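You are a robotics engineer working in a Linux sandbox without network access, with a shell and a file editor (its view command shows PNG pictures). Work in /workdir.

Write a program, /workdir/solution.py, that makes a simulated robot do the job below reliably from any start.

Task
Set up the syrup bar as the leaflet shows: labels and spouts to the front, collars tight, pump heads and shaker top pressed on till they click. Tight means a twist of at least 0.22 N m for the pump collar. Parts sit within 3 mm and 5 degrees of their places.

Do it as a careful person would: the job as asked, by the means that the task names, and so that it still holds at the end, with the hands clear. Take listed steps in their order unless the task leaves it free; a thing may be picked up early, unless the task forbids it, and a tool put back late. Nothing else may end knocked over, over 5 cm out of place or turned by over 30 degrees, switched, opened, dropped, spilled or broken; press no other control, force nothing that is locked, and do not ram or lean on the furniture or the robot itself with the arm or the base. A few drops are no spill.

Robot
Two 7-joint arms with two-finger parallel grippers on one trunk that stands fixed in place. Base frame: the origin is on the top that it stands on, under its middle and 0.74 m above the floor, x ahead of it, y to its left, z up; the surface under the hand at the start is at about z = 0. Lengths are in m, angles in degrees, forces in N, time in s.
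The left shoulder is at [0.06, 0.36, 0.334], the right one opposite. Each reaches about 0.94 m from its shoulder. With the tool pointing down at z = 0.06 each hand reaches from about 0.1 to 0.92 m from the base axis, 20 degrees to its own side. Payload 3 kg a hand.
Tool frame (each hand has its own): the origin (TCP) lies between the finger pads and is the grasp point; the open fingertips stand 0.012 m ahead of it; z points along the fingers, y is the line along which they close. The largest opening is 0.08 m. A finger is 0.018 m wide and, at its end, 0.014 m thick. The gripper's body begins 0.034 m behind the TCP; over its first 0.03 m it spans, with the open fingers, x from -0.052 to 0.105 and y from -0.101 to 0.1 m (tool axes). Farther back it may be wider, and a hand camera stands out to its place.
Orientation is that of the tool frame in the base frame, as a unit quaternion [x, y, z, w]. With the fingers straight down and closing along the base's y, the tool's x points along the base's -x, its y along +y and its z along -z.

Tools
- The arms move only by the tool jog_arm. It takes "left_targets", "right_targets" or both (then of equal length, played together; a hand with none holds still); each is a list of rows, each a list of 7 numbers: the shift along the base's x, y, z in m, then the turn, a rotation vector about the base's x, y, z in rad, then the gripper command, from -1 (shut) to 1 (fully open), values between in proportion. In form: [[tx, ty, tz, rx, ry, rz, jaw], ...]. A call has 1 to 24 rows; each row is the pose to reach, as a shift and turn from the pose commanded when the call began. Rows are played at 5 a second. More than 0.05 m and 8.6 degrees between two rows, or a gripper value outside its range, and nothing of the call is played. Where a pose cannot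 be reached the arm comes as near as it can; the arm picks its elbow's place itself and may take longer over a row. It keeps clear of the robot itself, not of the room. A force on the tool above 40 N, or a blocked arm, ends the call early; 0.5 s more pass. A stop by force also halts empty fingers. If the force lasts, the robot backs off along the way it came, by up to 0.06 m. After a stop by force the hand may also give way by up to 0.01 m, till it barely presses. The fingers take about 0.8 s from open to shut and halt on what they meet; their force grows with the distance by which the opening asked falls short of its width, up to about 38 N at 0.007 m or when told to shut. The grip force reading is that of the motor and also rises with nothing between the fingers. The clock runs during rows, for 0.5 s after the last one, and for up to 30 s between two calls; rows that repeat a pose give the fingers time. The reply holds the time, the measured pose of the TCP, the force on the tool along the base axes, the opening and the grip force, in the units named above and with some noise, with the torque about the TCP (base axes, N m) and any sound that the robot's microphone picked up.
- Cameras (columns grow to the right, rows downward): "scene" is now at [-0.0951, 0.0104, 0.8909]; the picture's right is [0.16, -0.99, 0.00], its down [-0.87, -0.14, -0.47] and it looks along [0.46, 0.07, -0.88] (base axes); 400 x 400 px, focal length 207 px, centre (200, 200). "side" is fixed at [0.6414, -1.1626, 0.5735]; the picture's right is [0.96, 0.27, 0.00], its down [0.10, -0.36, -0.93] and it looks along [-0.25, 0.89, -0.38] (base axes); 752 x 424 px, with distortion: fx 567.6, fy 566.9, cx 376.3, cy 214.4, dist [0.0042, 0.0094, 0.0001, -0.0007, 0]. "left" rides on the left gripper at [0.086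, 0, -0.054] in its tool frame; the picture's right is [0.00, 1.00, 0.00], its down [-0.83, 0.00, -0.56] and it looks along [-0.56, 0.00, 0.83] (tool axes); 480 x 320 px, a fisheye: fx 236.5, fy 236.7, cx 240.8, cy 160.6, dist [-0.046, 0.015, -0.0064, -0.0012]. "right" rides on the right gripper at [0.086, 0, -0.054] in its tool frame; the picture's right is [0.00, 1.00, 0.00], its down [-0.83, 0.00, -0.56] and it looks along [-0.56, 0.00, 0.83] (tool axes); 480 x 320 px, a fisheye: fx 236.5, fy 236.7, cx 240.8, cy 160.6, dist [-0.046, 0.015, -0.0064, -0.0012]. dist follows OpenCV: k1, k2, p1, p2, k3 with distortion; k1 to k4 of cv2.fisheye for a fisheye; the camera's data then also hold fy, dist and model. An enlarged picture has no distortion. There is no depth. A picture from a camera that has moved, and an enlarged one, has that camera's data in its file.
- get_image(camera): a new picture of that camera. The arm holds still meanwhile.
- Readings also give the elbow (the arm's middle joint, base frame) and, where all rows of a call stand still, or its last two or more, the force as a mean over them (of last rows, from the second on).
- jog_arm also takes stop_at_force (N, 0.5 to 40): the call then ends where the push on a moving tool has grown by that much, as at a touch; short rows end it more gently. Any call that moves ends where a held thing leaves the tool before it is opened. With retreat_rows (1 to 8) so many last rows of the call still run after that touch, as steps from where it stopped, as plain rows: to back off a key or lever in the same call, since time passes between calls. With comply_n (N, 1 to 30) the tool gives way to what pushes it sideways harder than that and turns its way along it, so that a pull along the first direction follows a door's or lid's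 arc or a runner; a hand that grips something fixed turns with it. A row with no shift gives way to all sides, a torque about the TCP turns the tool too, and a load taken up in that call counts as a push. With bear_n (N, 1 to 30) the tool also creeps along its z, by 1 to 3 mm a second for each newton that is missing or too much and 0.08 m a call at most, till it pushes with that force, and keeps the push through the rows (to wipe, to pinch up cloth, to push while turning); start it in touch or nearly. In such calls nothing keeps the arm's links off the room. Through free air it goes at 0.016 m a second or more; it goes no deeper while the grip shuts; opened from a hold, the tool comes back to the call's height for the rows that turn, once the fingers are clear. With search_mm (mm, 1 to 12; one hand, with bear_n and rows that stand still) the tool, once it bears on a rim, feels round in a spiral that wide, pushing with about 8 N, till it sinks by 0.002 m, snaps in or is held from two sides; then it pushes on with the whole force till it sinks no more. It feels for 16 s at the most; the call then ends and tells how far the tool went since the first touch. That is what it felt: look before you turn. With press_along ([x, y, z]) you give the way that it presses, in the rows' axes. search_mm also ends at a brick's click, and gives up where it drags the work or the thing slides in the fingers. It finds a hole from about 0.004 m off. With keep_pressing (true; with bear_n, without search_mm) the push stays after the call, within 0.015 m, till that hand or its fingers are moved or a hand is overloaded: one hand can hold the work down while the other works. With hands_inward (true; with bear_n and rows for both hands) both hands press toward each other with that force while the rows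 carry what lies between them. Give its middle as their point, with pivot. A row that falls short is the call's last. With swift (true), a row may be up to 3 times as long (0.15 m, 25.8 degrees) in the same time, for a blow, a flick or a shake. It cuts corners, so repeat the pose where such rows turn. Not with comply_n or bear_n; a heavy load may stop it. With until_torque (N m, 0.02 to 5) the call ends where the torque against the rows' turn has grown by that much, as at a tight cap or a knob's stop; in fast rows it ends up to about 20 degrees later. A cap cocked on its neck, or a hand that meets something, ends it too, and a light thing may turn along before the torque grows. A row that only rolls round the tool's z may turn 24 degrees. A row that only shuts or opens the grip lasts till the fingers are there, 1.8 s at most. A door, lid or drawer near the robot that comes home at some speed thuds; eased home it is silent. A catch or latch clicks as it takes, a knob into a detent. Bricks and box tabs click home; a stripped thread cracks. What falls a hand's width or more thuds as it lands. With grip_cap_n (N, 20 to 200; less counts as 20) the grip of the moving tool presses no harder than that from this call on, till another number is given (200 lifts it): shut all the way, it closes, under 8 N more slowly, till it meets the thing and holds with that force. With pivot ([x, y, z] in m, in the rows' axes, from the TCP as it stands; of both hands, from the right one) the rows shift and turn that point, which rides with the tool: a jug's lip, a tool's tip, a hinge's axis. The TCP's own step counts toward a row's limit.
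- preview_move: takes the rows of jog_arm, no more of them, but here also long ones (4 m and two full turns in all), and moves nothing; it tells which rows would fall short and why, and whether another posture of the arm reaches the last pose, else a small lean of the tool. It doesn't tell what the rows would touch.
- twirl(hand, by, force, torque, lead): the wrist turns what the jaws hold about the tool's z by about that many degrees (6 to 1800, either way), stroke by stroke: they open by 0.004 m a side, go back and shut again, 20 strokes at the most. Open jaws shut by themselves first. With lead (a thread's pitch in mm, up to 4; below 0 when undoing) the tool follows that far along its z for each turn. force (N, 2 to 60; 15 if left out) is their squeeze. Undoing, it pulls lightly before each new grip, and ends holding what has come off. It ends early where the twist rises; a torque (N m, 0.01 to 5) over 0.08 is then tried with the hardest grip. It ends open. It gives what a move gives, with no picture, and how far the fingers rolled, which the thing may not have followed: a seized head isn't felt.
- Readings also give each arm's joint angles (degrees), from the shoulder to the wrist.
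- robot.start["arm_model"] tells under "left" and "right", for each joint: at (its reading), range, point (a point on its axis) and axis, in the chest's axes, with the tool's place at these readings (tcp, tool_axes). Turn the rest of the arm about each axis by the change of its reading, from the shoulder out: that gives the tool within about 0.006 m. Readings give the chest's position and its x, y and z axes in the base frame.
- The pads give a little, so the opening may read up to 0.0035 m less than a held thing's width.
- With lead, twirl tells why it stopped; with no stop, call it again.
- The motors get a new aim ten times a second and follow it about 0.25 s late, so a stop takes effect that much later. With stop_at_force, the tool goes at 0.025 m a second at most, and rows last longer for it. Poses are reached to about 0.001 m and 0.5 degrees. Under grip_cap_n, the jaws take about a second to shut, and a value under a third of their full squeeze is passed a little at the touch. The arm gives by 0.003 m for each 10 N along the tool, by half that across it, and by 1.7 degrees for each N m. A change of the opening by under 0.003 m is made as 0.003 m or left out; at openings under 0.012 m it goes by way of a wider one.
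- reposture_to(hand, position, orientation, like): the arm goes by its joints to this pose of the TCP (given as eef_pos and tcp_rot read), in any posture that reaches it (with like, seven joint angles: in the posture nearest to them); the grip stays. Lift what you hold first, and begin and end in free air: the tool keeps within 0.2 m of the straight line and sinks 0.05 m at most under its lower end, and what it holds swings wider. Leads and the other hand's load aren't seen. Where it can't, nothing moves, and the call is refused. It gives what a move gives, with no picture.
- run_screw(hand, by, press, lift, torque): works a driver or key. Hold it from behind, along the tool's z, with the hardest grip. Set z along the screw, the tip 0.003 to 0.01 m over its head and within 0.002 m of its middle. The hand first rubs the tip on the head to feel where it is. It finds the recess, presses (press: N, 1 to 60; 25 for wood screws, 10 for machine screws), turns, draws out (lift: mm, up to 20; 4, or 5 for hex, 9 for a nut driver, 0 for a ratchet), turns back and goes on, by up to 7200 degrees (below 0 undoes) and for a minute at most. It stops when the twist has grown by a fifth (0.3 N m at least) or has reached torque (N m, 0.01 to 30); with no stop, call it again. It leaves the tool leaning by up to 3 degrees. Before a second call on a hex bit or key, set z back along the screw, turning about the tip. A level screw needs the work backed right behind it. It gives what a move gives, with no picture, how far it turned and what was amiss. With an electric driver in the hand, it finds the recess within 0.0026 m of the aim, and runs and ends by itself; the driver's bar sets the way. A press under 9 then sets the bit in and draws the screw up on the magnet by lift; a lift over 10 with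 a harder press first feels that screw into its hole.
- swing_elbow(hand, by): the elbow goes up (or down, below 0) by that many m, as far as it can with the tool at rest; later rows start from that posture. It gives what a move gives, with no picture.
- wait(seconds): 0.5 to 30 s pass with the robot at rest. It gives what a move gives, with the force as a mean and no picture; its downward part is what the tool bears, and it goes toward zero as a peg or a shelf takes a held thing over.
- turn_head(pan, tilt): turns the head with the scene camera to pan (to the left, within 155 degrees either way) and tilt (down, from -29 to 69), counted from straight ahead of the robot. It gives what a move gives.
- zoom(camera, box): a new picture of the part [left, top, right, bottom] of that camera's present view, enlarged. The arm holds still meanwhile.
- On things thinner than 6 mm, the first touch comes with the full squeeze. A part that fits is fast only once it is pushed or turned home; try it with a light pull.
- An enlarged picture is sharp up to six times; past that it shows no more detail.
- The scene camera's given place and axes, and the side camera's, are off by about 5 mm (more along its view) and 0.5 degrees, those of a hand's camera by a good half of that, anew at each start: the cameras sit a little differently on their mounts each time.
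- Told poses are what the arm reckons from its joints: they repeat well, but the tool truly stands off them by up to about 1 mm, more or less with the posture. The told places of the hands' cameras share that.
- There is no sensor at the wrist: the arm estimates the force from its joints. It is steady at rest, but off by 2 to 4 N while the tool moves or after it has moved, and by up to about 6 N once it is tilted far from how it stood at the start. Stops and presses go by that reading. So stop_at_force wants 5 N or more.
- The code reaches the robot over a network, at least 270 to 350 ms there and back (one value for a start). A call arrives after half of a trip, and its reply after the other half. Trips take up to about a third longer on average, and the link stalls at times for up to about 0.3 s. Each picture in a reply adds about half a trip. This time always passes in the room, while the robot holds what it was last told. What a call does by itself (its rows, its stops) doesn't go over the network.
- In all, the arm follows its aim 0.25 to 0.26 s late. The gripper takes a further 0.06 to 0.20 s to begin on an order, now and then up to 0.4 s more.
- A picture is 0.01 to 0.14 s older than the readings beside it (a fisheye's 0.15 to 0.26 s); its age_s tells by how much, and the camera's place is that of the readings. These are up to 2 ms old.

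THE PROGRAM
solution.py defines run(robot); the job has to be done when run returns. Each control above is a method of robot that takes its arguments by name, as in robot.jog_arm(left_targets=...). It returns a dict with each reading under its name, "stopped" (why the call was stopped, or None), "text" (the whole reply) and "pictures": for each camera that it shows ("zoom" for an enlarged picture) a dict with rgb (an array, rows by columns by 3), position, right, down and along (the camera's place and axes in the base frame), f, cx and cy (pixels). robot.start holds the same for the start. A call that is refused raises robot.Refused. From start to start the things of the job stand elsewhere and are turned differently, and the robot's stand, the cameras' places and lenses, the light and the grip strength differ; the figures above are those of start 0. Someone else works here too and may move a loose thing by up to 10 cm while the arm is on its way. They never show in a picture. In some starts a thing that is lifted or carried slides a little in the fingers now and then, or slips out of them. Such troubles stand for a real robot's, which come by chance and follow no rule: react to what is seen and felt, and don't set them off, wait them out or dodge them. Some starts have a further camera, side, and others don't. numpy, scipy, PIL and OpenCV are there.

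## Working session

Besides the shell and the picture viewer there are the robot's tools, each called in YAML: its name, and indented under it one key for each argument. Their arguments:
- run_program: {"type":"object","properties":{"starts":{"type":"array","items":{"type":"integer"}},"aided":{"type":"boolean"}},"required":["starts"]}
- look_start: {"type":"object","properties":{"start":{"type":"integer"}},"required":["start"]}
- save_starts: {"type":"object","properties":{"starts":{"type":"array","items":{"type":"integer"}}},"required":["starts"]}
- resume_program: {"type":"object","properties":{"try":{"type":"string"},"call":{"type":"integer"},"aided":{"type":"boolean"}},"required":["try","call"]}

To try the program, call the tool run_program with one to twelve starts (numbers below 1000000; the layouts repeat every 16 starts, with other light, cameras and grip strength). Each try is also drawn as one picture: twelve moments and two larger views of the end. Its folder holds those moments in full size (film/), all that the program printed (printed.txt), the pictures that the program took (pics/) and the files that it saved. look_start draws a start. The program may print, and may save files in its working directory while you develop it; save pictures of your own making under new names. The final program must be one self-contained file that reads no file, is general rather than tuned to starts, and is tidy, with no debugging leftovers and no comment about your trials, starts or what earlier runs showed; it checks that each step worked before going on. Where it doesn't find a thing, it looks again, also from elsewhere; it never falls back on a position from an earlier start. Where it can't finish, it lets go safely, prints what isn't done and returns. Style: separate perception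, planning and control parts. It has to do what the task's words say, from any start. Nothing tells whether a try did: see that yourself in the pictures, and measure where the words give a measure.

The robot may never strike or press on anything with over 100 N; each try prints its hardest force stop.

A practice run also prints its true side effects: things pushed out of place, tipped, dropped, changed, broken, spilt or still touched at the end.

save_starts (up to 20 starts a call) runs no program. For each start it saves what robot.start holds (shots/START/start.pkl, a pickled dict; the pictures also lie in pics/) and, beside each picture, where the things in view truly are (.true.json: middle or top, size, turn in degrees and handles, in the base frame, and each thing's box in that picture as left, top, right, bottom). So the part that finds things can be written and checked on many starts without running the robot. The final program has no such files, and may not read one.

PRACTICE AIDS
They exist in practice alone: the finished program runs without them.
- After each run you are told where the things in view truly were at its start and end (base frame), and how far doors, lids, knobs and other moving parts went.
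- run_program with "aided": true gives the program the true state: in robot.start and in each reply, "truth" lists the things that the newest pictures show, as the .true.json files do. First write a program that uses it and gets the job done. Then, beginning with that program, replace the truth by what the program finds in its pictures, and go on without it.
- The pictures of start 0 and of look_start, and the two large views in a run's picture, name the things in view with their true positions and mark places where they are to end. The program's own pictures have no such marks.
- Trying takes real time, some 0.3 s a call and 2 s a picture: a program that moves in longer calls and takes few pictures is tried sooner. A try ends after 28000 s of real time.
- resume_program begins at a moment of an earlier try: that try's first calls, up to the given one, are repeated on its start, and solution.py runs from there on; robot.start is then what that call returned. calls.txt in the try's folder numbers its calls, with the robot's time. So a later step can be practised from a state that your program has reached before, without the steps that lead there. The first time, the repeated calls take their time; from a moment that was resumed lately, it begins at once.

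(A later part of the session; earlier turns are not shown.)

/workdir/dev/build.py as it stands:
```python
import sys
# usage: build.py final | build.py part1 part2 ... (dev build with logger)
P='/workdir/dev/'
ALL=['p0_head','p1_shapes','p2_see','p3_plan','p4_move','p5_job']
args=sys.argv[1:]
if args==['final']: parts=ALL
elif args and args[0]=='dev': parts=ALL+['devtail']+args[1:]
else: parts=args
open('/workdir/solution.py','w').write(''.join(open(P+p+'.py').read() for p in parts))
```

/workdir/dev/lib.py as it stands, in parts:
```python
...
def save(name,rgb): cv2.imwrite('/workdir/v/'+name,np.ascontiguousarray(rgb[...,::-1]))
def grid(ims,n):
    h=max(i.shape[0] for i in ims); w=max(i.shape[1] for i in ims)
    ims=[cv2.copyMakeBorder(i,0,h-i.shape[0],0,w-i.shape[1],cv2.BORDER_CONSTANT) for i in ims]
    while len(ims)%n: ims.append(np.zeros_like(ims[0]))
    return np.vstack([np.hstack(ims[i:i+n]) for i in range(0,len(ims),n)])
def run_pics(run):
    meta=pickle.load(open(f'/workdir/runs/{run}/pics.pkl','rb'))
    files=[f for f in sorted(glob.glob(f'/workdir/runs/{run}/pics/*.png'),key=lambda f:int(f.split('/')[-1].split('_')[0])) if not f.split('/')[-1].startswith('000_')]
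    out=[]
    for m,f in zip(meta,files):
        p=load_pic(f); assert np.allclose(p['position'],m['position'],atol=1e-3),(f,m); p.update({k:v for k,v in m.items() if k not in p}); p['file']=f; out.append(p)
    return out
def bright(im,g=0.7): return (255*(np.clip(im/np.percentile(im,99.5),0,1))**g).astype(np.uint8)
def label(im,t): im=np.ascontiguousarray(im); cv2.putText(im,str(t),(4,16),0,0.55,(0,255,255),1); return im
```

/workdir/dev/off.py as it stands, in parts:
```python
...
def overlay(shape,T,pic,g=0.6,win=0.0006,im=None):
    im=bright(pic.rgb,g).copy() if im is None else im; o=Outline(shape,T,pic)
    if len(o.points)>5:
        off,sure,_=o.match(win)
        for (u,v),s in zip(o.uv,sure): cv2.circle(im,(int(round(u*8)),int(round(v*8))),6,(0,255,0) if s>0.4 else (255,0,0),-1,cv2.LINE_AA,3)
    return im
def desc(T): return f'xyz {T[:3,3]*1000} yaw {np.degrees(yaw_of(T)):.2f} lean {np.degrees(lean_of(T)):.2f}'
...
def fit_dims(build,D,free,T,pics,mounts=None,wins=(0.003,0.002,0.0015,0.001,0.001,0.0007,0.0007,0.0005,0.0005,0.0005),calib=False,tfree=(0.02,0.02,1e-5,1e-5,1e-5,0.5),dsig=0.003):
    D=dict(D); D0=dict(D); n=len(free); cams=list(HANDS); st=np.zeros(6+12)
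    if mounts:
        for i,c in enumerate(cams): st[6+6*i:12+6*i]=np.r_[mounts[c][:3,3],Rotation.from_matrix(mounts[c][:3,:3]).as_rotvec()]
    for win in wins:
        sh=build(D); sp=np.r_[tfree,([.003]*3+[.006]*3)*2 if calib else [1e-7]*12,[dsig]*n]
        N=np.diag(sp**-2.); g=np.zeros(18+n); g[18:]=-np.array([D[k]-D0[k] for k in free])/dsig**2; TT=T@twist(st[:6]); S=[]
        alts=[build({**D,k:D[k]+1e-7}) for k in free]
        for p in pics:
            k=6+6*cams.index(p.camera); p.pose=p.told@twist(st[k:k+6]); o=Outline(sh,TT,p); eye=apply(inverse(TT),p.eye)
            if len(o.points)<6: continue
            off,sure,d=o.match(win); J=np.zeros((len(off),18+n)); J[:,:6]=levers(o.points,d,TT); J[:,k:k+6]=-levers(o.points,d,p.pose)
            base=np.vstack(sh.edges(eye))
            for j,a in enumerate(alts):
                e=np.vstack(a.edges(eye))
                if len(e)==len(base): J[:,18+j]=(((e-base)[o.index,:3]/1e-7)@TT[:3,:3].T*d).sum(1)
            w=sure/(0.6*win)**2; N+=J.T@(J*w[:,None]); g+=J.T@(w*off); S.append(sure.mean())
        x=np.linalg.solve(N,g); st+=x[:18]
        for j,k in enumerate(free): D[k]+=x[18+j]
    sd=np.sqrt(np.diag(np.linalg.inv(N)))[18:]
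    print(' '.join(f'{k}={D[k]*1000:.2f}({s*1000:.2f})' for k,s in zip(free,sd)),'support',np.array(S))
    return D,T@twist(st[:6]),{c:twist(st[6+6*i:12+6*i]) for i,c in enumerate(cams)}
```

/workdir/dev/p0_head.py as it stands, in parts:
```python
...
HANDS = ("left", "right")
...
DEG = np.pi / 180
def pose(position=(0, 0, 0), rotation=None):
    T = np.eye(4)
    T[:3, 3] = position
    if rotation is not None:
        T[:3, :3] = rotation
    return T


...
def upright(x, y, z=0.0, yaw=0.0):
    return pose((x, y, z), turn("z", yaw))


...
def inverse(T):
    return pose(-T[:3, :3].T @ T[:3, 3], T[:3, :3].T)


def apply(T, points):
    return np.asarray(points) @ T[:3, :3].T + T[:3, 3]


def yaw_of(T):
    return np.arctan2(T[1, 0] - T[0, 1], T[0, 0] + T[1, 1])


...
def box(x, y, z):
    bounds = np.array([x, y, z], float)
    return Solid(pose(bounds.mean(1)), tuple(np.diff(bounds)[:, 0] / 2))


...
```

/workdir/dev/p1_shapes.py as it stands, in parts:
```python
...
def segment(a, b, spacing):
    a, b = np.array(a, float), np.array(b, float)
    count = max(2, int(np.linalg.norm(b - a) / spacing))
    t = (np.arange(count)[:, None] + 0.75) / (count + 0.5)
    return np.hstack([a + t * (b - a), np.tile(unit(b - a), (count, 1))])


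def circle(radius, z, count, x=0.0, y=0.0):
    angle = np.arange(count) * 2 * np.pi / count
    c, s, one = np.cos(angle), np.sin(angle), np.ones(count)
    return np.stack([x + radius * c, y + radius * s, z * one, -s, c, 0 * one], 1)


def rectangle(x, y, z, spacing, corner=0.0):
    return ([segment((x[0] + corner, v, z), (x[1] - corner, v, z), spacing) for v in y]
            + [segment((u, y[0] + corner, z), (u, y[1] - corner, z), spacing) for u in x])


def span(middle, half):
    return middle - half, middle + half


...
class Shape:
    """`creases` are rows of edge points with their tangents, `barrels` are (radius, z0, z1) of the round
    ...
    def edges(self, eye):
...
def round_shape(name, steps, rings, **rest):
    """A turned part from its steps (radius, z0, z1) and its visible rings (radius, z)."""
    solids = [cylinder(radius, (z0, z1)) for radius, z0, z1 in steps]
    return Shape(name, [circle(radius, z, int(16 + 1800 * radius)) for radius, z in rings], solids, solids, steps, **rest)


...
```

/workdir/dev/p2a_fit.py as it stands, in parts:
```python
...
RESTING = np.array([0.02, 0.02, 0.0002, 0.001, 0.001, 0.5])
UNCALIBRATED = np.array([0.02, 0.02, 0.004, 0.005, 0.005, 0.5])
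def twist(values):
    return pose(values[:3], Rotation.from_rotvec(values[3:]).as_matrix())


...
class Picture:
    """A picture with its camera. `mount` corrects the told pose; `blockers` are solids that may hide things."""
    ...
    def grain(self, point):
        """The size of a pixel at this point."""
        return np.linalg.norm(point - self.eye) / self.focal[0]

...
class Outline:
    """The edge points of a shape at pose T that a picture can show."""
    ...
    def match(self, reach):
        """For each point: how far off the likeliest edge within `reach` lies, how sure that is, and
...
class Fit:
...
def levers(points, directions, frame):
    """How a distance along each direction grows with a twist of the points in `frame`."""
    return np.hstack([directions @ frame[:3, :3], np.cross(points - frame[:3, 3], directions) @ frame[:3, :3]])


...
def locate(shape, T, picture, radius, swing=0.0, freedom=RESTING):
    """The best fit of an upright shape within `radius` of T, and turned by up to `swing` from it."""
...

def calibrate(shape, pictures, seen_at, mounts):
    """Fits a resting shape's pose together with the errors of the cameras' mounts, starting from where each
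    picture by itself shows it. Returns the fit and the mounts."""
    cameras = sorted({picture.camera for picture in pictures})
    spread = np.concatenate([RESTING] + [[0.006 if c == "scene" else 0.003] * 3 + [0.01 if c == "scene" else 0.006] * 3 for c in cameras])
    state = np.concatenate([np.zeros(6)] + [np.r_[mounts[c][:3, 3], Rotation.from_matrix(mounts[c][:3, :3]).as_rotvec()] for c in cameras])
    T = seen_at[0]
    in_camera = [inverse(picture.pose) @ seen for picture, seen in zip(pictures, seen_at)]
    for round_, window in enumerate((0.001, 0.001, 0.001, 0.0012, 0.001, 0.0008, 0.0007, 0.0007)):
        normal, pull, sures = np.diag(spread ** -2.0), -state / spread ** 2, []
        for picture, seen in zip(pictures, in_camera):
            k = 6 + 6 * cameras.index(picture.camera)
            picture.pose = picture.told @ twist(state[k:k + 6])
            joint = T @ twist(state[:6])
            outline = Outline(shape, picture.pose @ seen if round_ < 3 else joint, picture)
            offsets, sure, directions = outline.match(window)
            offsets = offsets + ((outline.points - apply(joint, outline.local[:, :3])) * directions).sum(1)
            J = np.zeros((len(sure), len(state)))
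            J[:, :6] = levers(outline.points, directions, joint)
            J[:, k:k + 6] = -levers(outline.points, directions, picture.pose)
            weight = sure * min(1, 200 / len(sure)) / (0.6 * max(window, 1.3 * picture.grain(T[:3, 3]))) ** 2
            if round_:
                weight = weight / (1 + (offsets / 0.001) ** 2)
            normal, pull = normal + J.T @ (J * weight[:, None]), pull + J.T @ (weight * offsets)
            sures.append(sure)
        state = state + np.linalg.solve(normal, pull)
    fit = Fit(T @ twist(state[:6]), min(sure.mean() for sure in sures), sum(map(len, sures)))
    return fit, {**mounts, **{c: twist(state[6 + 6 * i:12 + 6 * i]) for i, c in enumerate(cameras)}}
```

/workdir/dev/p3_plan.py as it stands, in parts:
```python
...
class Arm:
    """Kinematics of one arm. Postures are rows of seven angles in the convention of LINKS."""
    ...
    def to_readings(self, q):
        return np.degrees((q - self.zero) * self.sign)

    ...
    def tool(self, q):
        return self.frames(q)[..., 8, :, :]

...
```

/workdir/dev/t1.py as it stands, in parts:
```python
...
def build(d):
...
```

```bash
cd /workdir; export OMP_NUM_THREADS=1 OPENBLAS_NUM_THREADS=1; python3 - <<'E'
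s=open('dev/p2a_fit.py').read()
i=s.index('def calibrate(')
s=s[:i]+'''def calibrate(shape, pictures, seen_at):
    """Fits a resting shape's pose together with the error of the camera's mount, starting from where each
    picture by itself shows it. Returns the fit and the mount."""
    spread = np.r_[RESTING, [0.003] * 3, [0.006] * 3]
    state = np.zeros(12)
    T = upright(*seen_at[0][:2, 3], 0, yaw_of(seen_at[0]))
    in_camera = [inverse(picture.pose) @ seen for picture, seen in zip(pictures, seen_at)]
    for round_, window in enumerate((0.001, 0.001, 0.001, 0.001, 0.001, 0.0008, 0.0008)):
        normal, pull, sures = np.diag(spread ** -2.0), -state / spread ** 2, []
        for picture, seen in zip(pictures, in_camera):
            picture.pose = picture.told @ twist(state[6:])
            joint = T @ twist(state[:6])
            outline = Outline(shape, picture.pose @ seen if round_ < 4 else joint, picture)
            offsets, sure, directions = outline.match(window)
            offsets = offsets + ((outline.points - apply(joint, outline.local[:, :3])) * directions).sum(1)
            J = np.hstack([levers(outline.points, directions, joint), -levers(outline.points, directions, picture.pose)])
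            weight = sure * min(1, 30 / len(sure)) / 0.0007 ** 2 / (1 + (round_ > 0) * (offsets / 0.001) ** 2)
            normal, pull = normal + J.T @ (J * weight[:, None]), pull + J.T @ (weight * offsets)
            sures.append(sure)
        state = state + np.linalg.solve(normal, pull)
    return Fit(T @ twist(state[:6]), min(sure.mean() for sure in sures), sum(map(len, sures))), twist(state[6:])
'''
open('dev/p2a_fit.py','w').write(s)
E
cat > dev/t1b.py <<'E'
exec(open('dev/off.py').read())
P=run_pics('006_start0')
T=upright(.432,.036,0,-90*DEG)
S=[p for p in P if p.get('tag')=='stand']
pics=[Picture(p,p['camera']) for p in S]
fits=[locate(STAND,T,p,0.011,0.5*DEG,UNCALIBRATED) for p in pics]
M={}
for sub in ([0,2,3],[2,3],[2,3,6],[0,4],[0,4,6],range(7),[7,9,10],[9,10],[9,10,12],[7,11],[7,11,13],range(7,14)):
    pics=[Picture(S[i],S[i]['camera']) for i in sub]; t=time.time()
    f,m=calibrate(STAND,pics,[fits[i].pose for i in sub]); M[pics[0].camera]=m
    print(list(sub),desc(f.pose),round(f.support,2),m[:3,3]*1000,np.degrees(Rotation.from_matrix(m[:3,:3]).as_rotvec()),'at .1',(apply(m,[0,0,.1])-[0,0,.1])*1000,'at .2',(apply(m,[0,0,.2])-[0,0,.2])*1000)
pickle.dump(M,open('v/mounts0.pkl','wb'))
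E
python3 dev/t1b.py
```

```text
[0, 2, 3] xyz [430.93  36.2    0.  ] yaw -90.17 lean 0.01 0.69 [1.58 1.22 2.08] [ 0.06  0.15 -0.16] at .1 [1.83 1.11 2.08] at .2 [2.09 1.   2.08]
[2, 3] xyz [430.92  36.07   0.  ] yaw -90.29 lean 0.01 0.7 [1.81 1.28 1.91] [ 0.08  0.14 -0.02] at .1 [2.06 1.14 1.91] at .2 [2.31 1.   1.91]
[2, 3, 6] xyz [430.91  35.96   0.01] yaw -90.30 lean 0.01 0.69 [1.81 1.31 2.1 ] [ 0.07  0.15 -0.  ] at .1 [2.07 1.19 2.1 ] at .2 [2.33 1.07 2.1 ]
[0, 4] xyz [430.98  36.37   0.01] yaw -90.23 lean 0.00 0.7 [2.06 0.63 2.11] [-0.05  0.06 -0.03] at .1 [2.17 0.71 2.11] at .2 [2.28 0.79 2.11]
[0, 4, 6] xyz [430.91  36.24   0.01] yaw -90.20 lean 0.00 0.67 [2.33 0.69 2.18] [-0.03  0.04 -0.07] at .1 [2.4  0.75 2.18] at .2 [2.46 0.8  2.18]
[0, 1, 2, 3, 4, 5, 6] xyz [430.94  36.13  -0.04] yaw -90.19 lean 0.01 0.65 [2.01 1.01 2.05] [ 0.04  0.09 -0.11] at .1 [2.17 0.94 2.05] at .2 [2.33 0.87 2.05]
[7, 9, 10] xyz [432.08  34.93  -0.02] yaw -90.04 lean 0.01 0.67 [-0.58  1.39 -3.88] [-0.18  0.15 -0.12] at .1 [-0.31  1.71 -3.88] at .2 [-0.05  2.03 -3.88]
[9, 10] xyz [432.07  34.84  -0.02] yaw -90.25 lean 0.01 0.67 [-0.    1.48 -3.76] [-0.18  0.1   0.07] at .1 [ 0.17  1.79 -3.76] at .2 [ 0.34  2.1  -3.76]
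[9, 10, 12] xyz [432.11  34.8   -0.03] yaw -90.11 lean 0.01 0.66 [-0.33  1.26 -3.53] [-0.22  0.13 -0.05] at .1 [-0.11  1.64 -3.53] at .2 [ 0.12  2.02 -3.53]
[7, 11] xyz [432.22  35.31  -0.02] yaw -90.04 lean 0.00 0.68 [ 0.36  1.41 -3.64] [-0.18  0.02 -0.01] at .1 [ 0.4   1.73 -3.64] at .2 [ 0.44  2.04 -3.64]
[7, 11, 13] xyz [432.23  35.25  -0.02] yaw -90.08 lean 0.00 0.68 [ 0.43  1.32 -3.62] [-0.19  0.02 -0.01] at .1 [ 0.47  1.66 -3.62] at .2 [ 0.5   1.99 -3.62]
[7, 8, 9, 10, 11, 12, 13] xyz [432.18  35.11   0.01] yaw -90.14 lean 0.01 0.61 [ 0.13  1.13 -3.75] [-0.24  0.07  0.01] at .1 [ 0.25  1.54 -3.75] at .2 [ 0.37  1.95 -3.75]
```

```bash
cd /workdir; export OMP_NUM_THREADS=1 OPENBLAS_NUM_THREADS=1; cat > dev/t2.py <<'E'
exec(open('dev/off.py').read())
P=run_pics('006_start0'); M=pickle.load(open('v/mounts0.pkl','rb'))
def pic(i): return Picture(P[i],P[i]['camera'],M[P[i]['camera']])
def multi(build,D,free,T,pics,rad=0.004,swing=0,wins=(.001,.001,.0008,.0008,.0006,.0005,.0005,.0004,.0004,.0003,.0003),pf=(.02,.02,.0004,1e-3,1e-3,.5)):
    """every picture has its own pose"""
    D=dict(D); D0=dict(D); n=len(free); Ts=[locate(build(D),T,p,rad,swing).pose for p in pics]; st=np.zeros((len(pics),6)); m=6*len(pics)
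    for win in wins:
        sh=build(D); sp=np.r_[list(pf)*len(pics),[.002]*n]; N=np.diag(sp**-2.); g=-np.r_[st.ravel(),[D[k]-D0[k] for k in free]]/sp**2; S=[]
        alts=[build({**D,k:D[k]+1e-8}) for k in free]
        for i,p in enumerate(pics):
            TT=Ts[i]@twist(st[i]); o=Outline(sh,TT,p); eye=apply(inverse(TT),p.eye); off,sure,d=o.match(win); J=np.zeros((len(off),m+n)); J[:,6*i:6*i+6]=levers(o.points,d,TT)
            base=np.vstack(sh.edges(eye))
            for j,a in enumerate(alts):
                e=np.vstack(a.edges(eye))
                if len(e)==len(base): J[:,m+j]=(((e-base)[o.index,:3]/1e-8)@TT[:3,:3].T*d).sum(1)
            w=sure/(0.6*win)**2; N+=J.T@(J*w[:,None]); g+=J.T@(w*off); S.append(sure.mean())
        x=np.linalg.solve(N,g); st+=x[:m].reshape(-1,6)
        for j,k in enumerate(free): D[k]+=x[m+j]
    print(' '.join(f'{k}={D[k]*1000:.2f}' for k in free),np.array(S)); Ts=[A@twist(s) for A,s in zip(Ts,st)]
    for A in Ts: print('   ',desc(A))
    return [overlay(build(D),A,p,0.7,0.0004) for A,p in zip(Ts,pics)]
def mm(**k): return {a:b/1000 for a,b in k.items()}
def rs(steps,rings,extra=[],op=[]):
    s=round_shape('x',steps,[]); s.creases=[circle(r,z,40) for r,z in rings]+extra; s.opaque=s.opaque+op; return s
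ims=[]
def pump(d): return rs([(d['rt'],0,d['zc0']),(d['rb'],d['zc1'],.1),(d['rf'],d['zf0'],d['zf']),(d['rs'],d['zf'],d['z1']),(d['rp'],d['z2'],d['z3'])],
   [(d['rf'],d['zf0']),(d['rf'],d['zf']),(d['rs'],d['z1']),(d['rs2'],d['z2']),(d['rp'],d['z3']),(d['rp2'],d['z4'])],op=[box((-.03,.03),(-.019,.019),(.105,.114))] if 0 else [])
D=mm(rt=2.3,zc0=75,rb=8.3,zc1=88,rf=13.5,zf0=116,zf=117,rs=5.7,z1=143,rs2=4.5,z2=144.5,rp=4,z3=155,rp2=3,z4=156)
def pump2(d):
    s=pump(d); s.barrels=s.barrels[3:]; return s
ims+=multi(pump2,D,['rf','zf0','zf','rs','z1','rs2','z2','rp','z3','rp2'],upright(.487,-.254,.006),[pic(i) for i in (7,8,9)])
def col(d): return rs([(d['r0'],0,d['z0']),(d['r1'],d['z0'],d['z1'])],[(d['r0']-.0002,0),(d['r1'],d['z1']),(d['r2'],d['z2']),(d['rh'],d['z2'])])
ims+=multi(col,mm(r0=18.4,z0=13,r1=17.8,z1=16,r2=17,z2=17,rh=6.3),['r0','r1','z1','r2','z2','rh'],upright(.209,-.179),[pic(i) for i in (23,24)])
def head(d):
    c=[segment((x,-.015,z),(x,-d['L'],z),.00201) for x in span(0,d['w']) for z in (d['s0'],d['s1'])]+[segment((-d['w'],-d['L'],d['s1']),(d['w'],-d['L'],d['s1']),.00151)]
    s=rs([(d['r'],0,d['z1'])],[(d['r'],0),(d['r'],d['z1']),(d['r2'],d['z2'])],c,[box(span(0,d['w']),(-d['L'],-.01),(d['s0'],d['s1']))]); s.symmetry=2*np.pi; return s
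ims+=multi(head,mm(r=14,z1=19.5,r2=12.5,z2=21,w=4.5,s0=13,s1=19,L=55),['r','z1','r2','z2','w','s0','s1','L'],upright(.353,-.217,0,-10*DEG)@pose((0,.0205,0)),[pic(i) for i in (12,13)],swing=3*DEG)
def top(d): return rs([(d['r'],0,d['z1'])],[(d['r'],0),(d['r'],d['z1']),(d['r2'],d['z2'])])
ims+=multi(top,mm(r=21.5,z1=13,r2=20,z2=14),['r','z1','r2','z2'],upright(.128,-.036),[pic(25)],rad=.015)
save('a.png',grid(ims,4))
ims=[]
def shaker(d): return rs([(d['r'],0.002,d['z1'])],[(d['r0'],0),(d['ro'],d['z']),(d['ri'],d['z'])])
ims+=multi(shaker,mm(r=22,r0=21.5,z1=53,ro=19,ri=16,z=68),['r','r0','ro','ri','z'],upright(.418,.443),[pic(i) for i in (26,27,28,29)])
def flask(d):
    side=span(0,d['h']); c=rectangle(side,side,d['z'],.0021)+[segment((x*d['v'],y*d['v'],.003),(x*d['v'],y*d['v'],.095),.005) for x in (-1,1) for y in (-1,1)]+rectangle(span(0,d['b']),span(0,d['b']),0,.0041,.003)
    c+=[circle(d['ro'],d['zt'],30),circle(d['ri'],d['zt'],24),circle(d['rc'],d['z'],30)]
    return Shape('f',c,[box(span(0,.024),span(0,.024),(0.001,d['z']))],[],[(d['ro'],.116,.134)],2*np.pi)
ims+=multi(flask,mm(h=25,z=102,v=24.5,b=24.5,ro=13,ri=9.5,zt=135,rc=23),['h','z','v','b','ro','ri','zt','rc'],upright(.335,.304,0,155*DEG),[pic(i) for i in (30,32,34,36)],swing=2*DEG)
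save('b.png',grid(ims,4))
E
python3 dev/t2.py
```

```text
rf=13.62 zf0=117.48 zf=117.48 rs=6.03 z1=144.95 rs2=4.50 z2=144.50 rp=4.03 z3=154.96 rp2=3.02 [0.81 0.78 0.81]
    xyz [ 486.83 -253.26    6.33] yaw 0.07 lean 0.02
    xyz [ 487.26 -253.32    5.92] yaw 0.03 lean 0.00
    xyz [ 487.2  -252.96    5.81] yaw 0.07 lean 0.02
r0=18.44 r1=17.72 z1=17.13 r2=17.72 z2=17.13 rh=6.49 [0.93 0.8 ]
    xyz [ 208.62 -178.69   -0.05] yaw -0.02 lean 0.01
    xyz [ 207.95 -178.73    0.31] yaw -0.04 lean 0.02
r=14.02 z1=18.63 r2=12.03 z2=20.74 w=3.98 s0=11.97 s1=18.94 L=54.65 [0.83 0.79]
    xyz [ 355.38 -196.93   -0.03] yaw -11.11 lean 0.01
    xyz [ 355.58 -196.27   -0.23] yaw -10.04 lean 0.01
r=21.02 z1=13.23 r2=19.58 z2=14.73 [0.26]
    xyz [122.55 -44.16  -0.05] yaw -0.04 lean 0.00
r=22.12 r0=21.96 ro=18.88 ri=16.57 z=67.17 [0.65 0.69 0.67 0.56]
    xyz [417.15 442.34   0.04] yaw -0.53 lean 0.05
    xyz [418.27 441.3   -0.09] yaw 0.10 lean 0.06
    xyz [415.74 442.3    0.44] yaw 0.09 lean 0.01
    xyz [418.21 442.54  -0.1 ] yaw -0.00 lean 0.00
h=24.54 z=102.84 v=24.38 b=24.97 ro=13.61 ri=9.60 zt=134.34 rc=23.20 [0.7  0.68 0.58 0.67]
    xyz [334.45 303.52  -0.42] yaw 154.90 lean 0.06
    xyz [335.17 302.01  -0.19] yaw 154.86 lean 0.08
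    xyz [334.36 301.47  -0.03] yaw 154.55 lean 0.12
    xyz [335.58 303.03   0.1 ] yaw 154.76 lean 0.00
```

View /workdir/v/a.png

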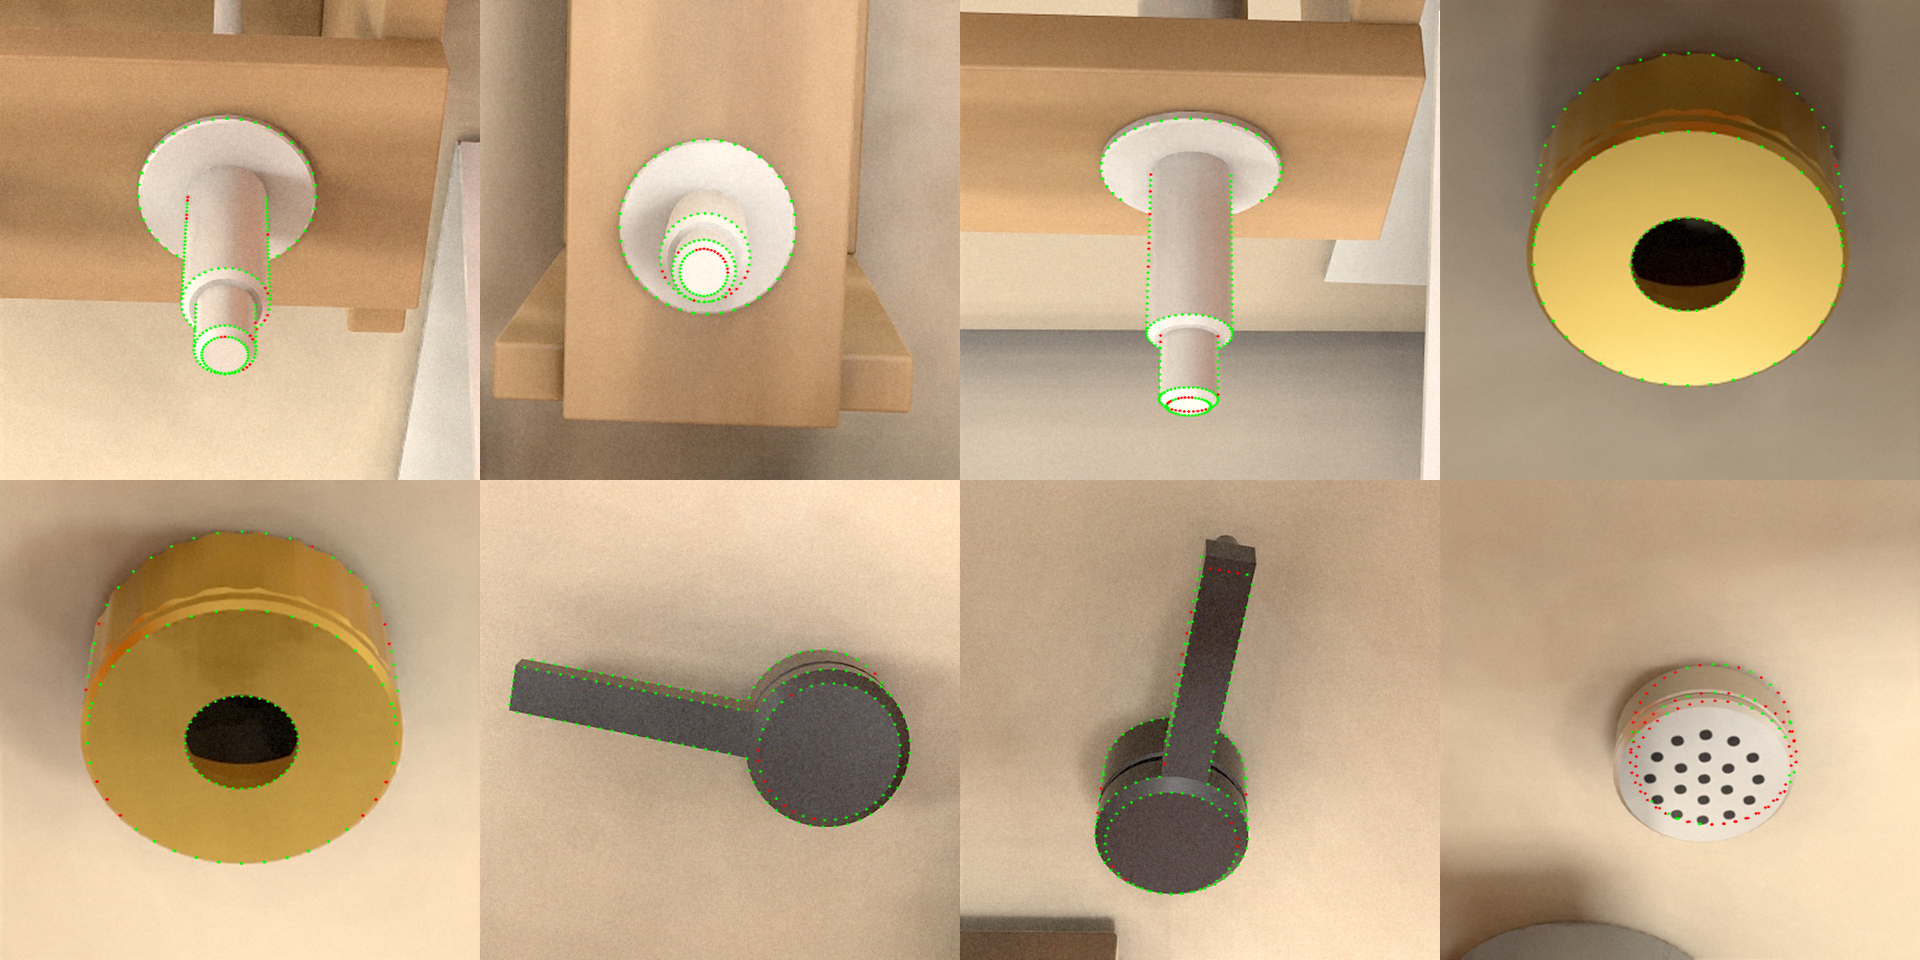

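View /workdir/v/b.png

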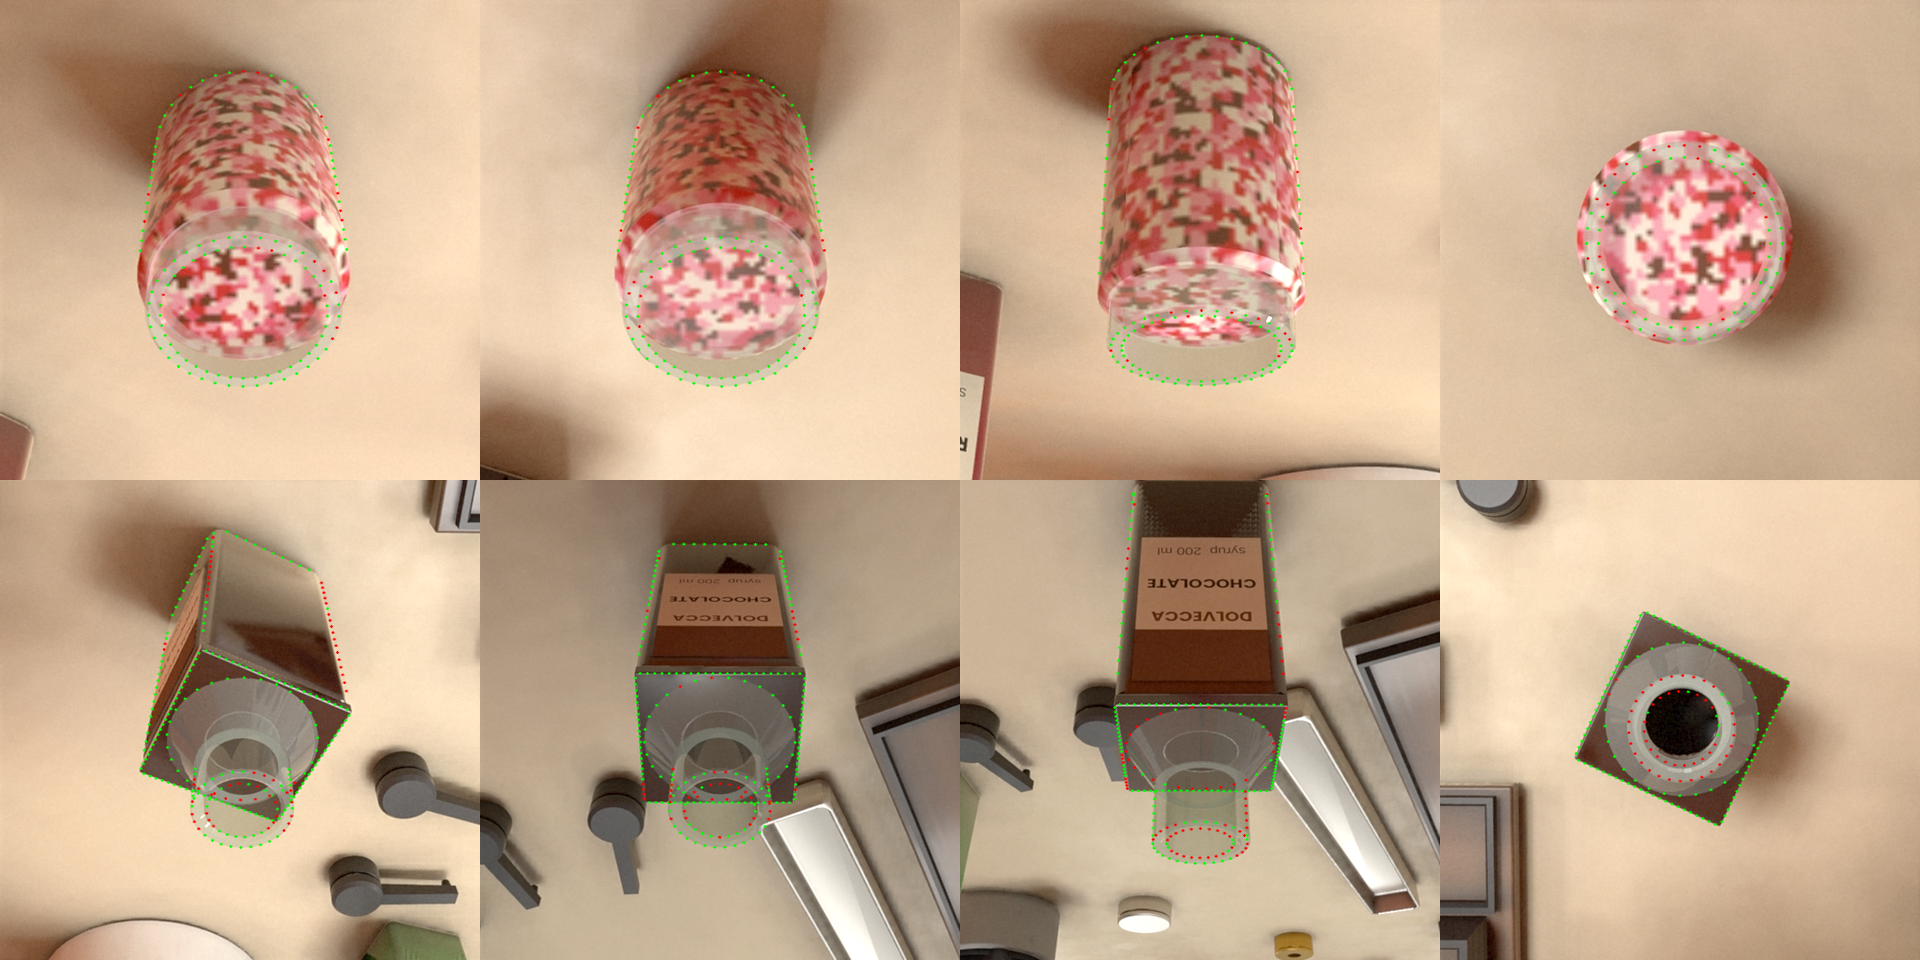

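```bash
cd /workdir; export OMP_NUM_THREADS=1 OPENBLAS_NUM_THREADS=1; cat > dev/t3.py <<'E'
exec(open('dev/t2.py').read().split('ims=[]')[0])
p=pic(25); g=cv2.GaussianBlur(p.rgb.mean(2).astype(np.float32),(0,0),1)
m=g<0.6*cv2.dilate(g,np.ones((25,25))); m[:235]=0; m[360:]=0; m[:,:195]=0
lab,n=ndimage.label(m); c=np.array(ndimage.center_of_mass(m,lab,range(1,n+1)))[:,::-1]; ar=ndimage.sum(m,lab,range(1,n+1))
for z in (0.014,0.016):
    d=np.c_[(c-p.centre)/p.focal,np.ones(n)]@p.pose[:3,:3].T; X=p.eye+d*((z-p.eye[2])/d[:,2:]); mid=X.mean(0)
    print(n,mid*1000,np.sort(np.linalg.norm(X-mid,axis=1))*1000,np.sort(np.degrees(np.arctan2(*(X-mid)[:,1::-1].T))),np.sqrt(ar.mean()/np.pi/0.83)*p.grain(mid)*1000)
def top(d): return rs([(d['r'],0,d['z1'])],[(d['r'],0),(d['r1'],d['z1']),(d['r2'],d['z2'])])
ims=multi(top,mm(r=21.5,r1=21.5,z1=14,r2=20.3,z2=15.5),['r','r1','z1','r2','z2'],upright(*mid[:2]),[p],rad=.001)
def tr(d):
    c=rectangle(span(0,d['x']),span(0,d['y']),d['z'],.0021,.006)+rectangle(span(0,d['x']-d['w']),span(0,d['y']-d['w']),d['z'],.0021,.006)+rectangle(span(0,d['x']),span(0,d['y']),0.001,.0021,.006)
    return Shape('t',c,[box(span(0,.145),span(0,.0195),(0,.0195))],[],[],np.pi)
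ims+=multi(tr,mm(x=145,y=20,z=20,w=1.5),['y','z','w'],upright(.322,.049,0,-90*DEG),[pic(14),pic(15)],rad=.003)
save('a.png',grid(ims+[bright(P[11]['rgb'])],4))
E
python3 dev/t3.py
cat > dev/x_survey.py <<'E'

def experiment(robot):
    st = {'r': robot.start}
    arms = {h: Arm(h, robot.start['arm_model'][h]) for h in HANDS}
    def park(h):
        w = np.array([-25 if h == 'left' else 0, -10, 0, -50, 0, 60, 0]) * DEG; P = arms[h].tool(w)
        st['r'] = robot.reposture_to(hand=h, position=list(P[:3, 3]), orientation=list(Rotation.from_matrix(P[:3, :3]).as_quat()), like=list(arms[h].to_readings(w)))
    robot.turn_head(pan=0, tilt=62)
    f = robot.get_image(camera='scene')['pictures']['scene']['f']
    park('right'); park('left')
    robot.get_image(camera='scene')
    s = int(0.47 * f)
    for j in (-1, 0):
        for i in (-2, -1, 0, 1):
            robot.zoom(camera='scene', box=[200 + i * s, 200 + j * s, 200 + (i + 1) * s, 200 + (j + 1) * s])
E
python3 dev/build.py p0_head p1_shapes p2a_fit p3_plan devtail x_survey
```

```text
21 [119.58 -40.48  14.  ] [ 2.27  4.85  5.42  7.    7.61  8.88  9.1  11.63 11.81 12.2  12.56 13.28 13.73 14.44 14.8  15.41 15.71 16.01 16.13 20.68 22.59] [-175.59 -171.02 -149.59 -141.39 -125.86 -123.93  -97.55  -78.05  -69.85  -39.97  -15.89   -7.73   27.5    37.94   38.48   63.13   68.88   97.38  128.66  137.54  157.45] 1.4764691887794092
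21 [121.16 -40.43  16.  ] [ 2.25  4.79  5.36  6.92  7.52  8.78  8.98 11.49 11.67 12.05 12.4  13.12 13.56 14.26 14.62 15.22 15.52 15.82 15.94 20.43 22.31] [-175.59 -171.02 -149.59 -141.39 -125.86 -123.93  -97.55  -78.05  -69.85  -39.97  -15.89   -7.73   27.5    37.94   38.48   63.13   68.88   97.38  128.66  137.54  157.45] 1.458554723314486
r=21.64 r1=21.83 z1=13.67 r2=20.72 z2=15.75 [0.24]
    xyz [120.63 -39.48   0.01] yaw 0.01 lean 0.00
y=19.69 z=19.48 w=1.49 [0.78 0.27]
    xyz [321.18  50.38  -0.6 ] yaw -90.01 lean 0.05
    xyz [323.7   51.19   0.32] yaw -90.62 lean 0.00
```

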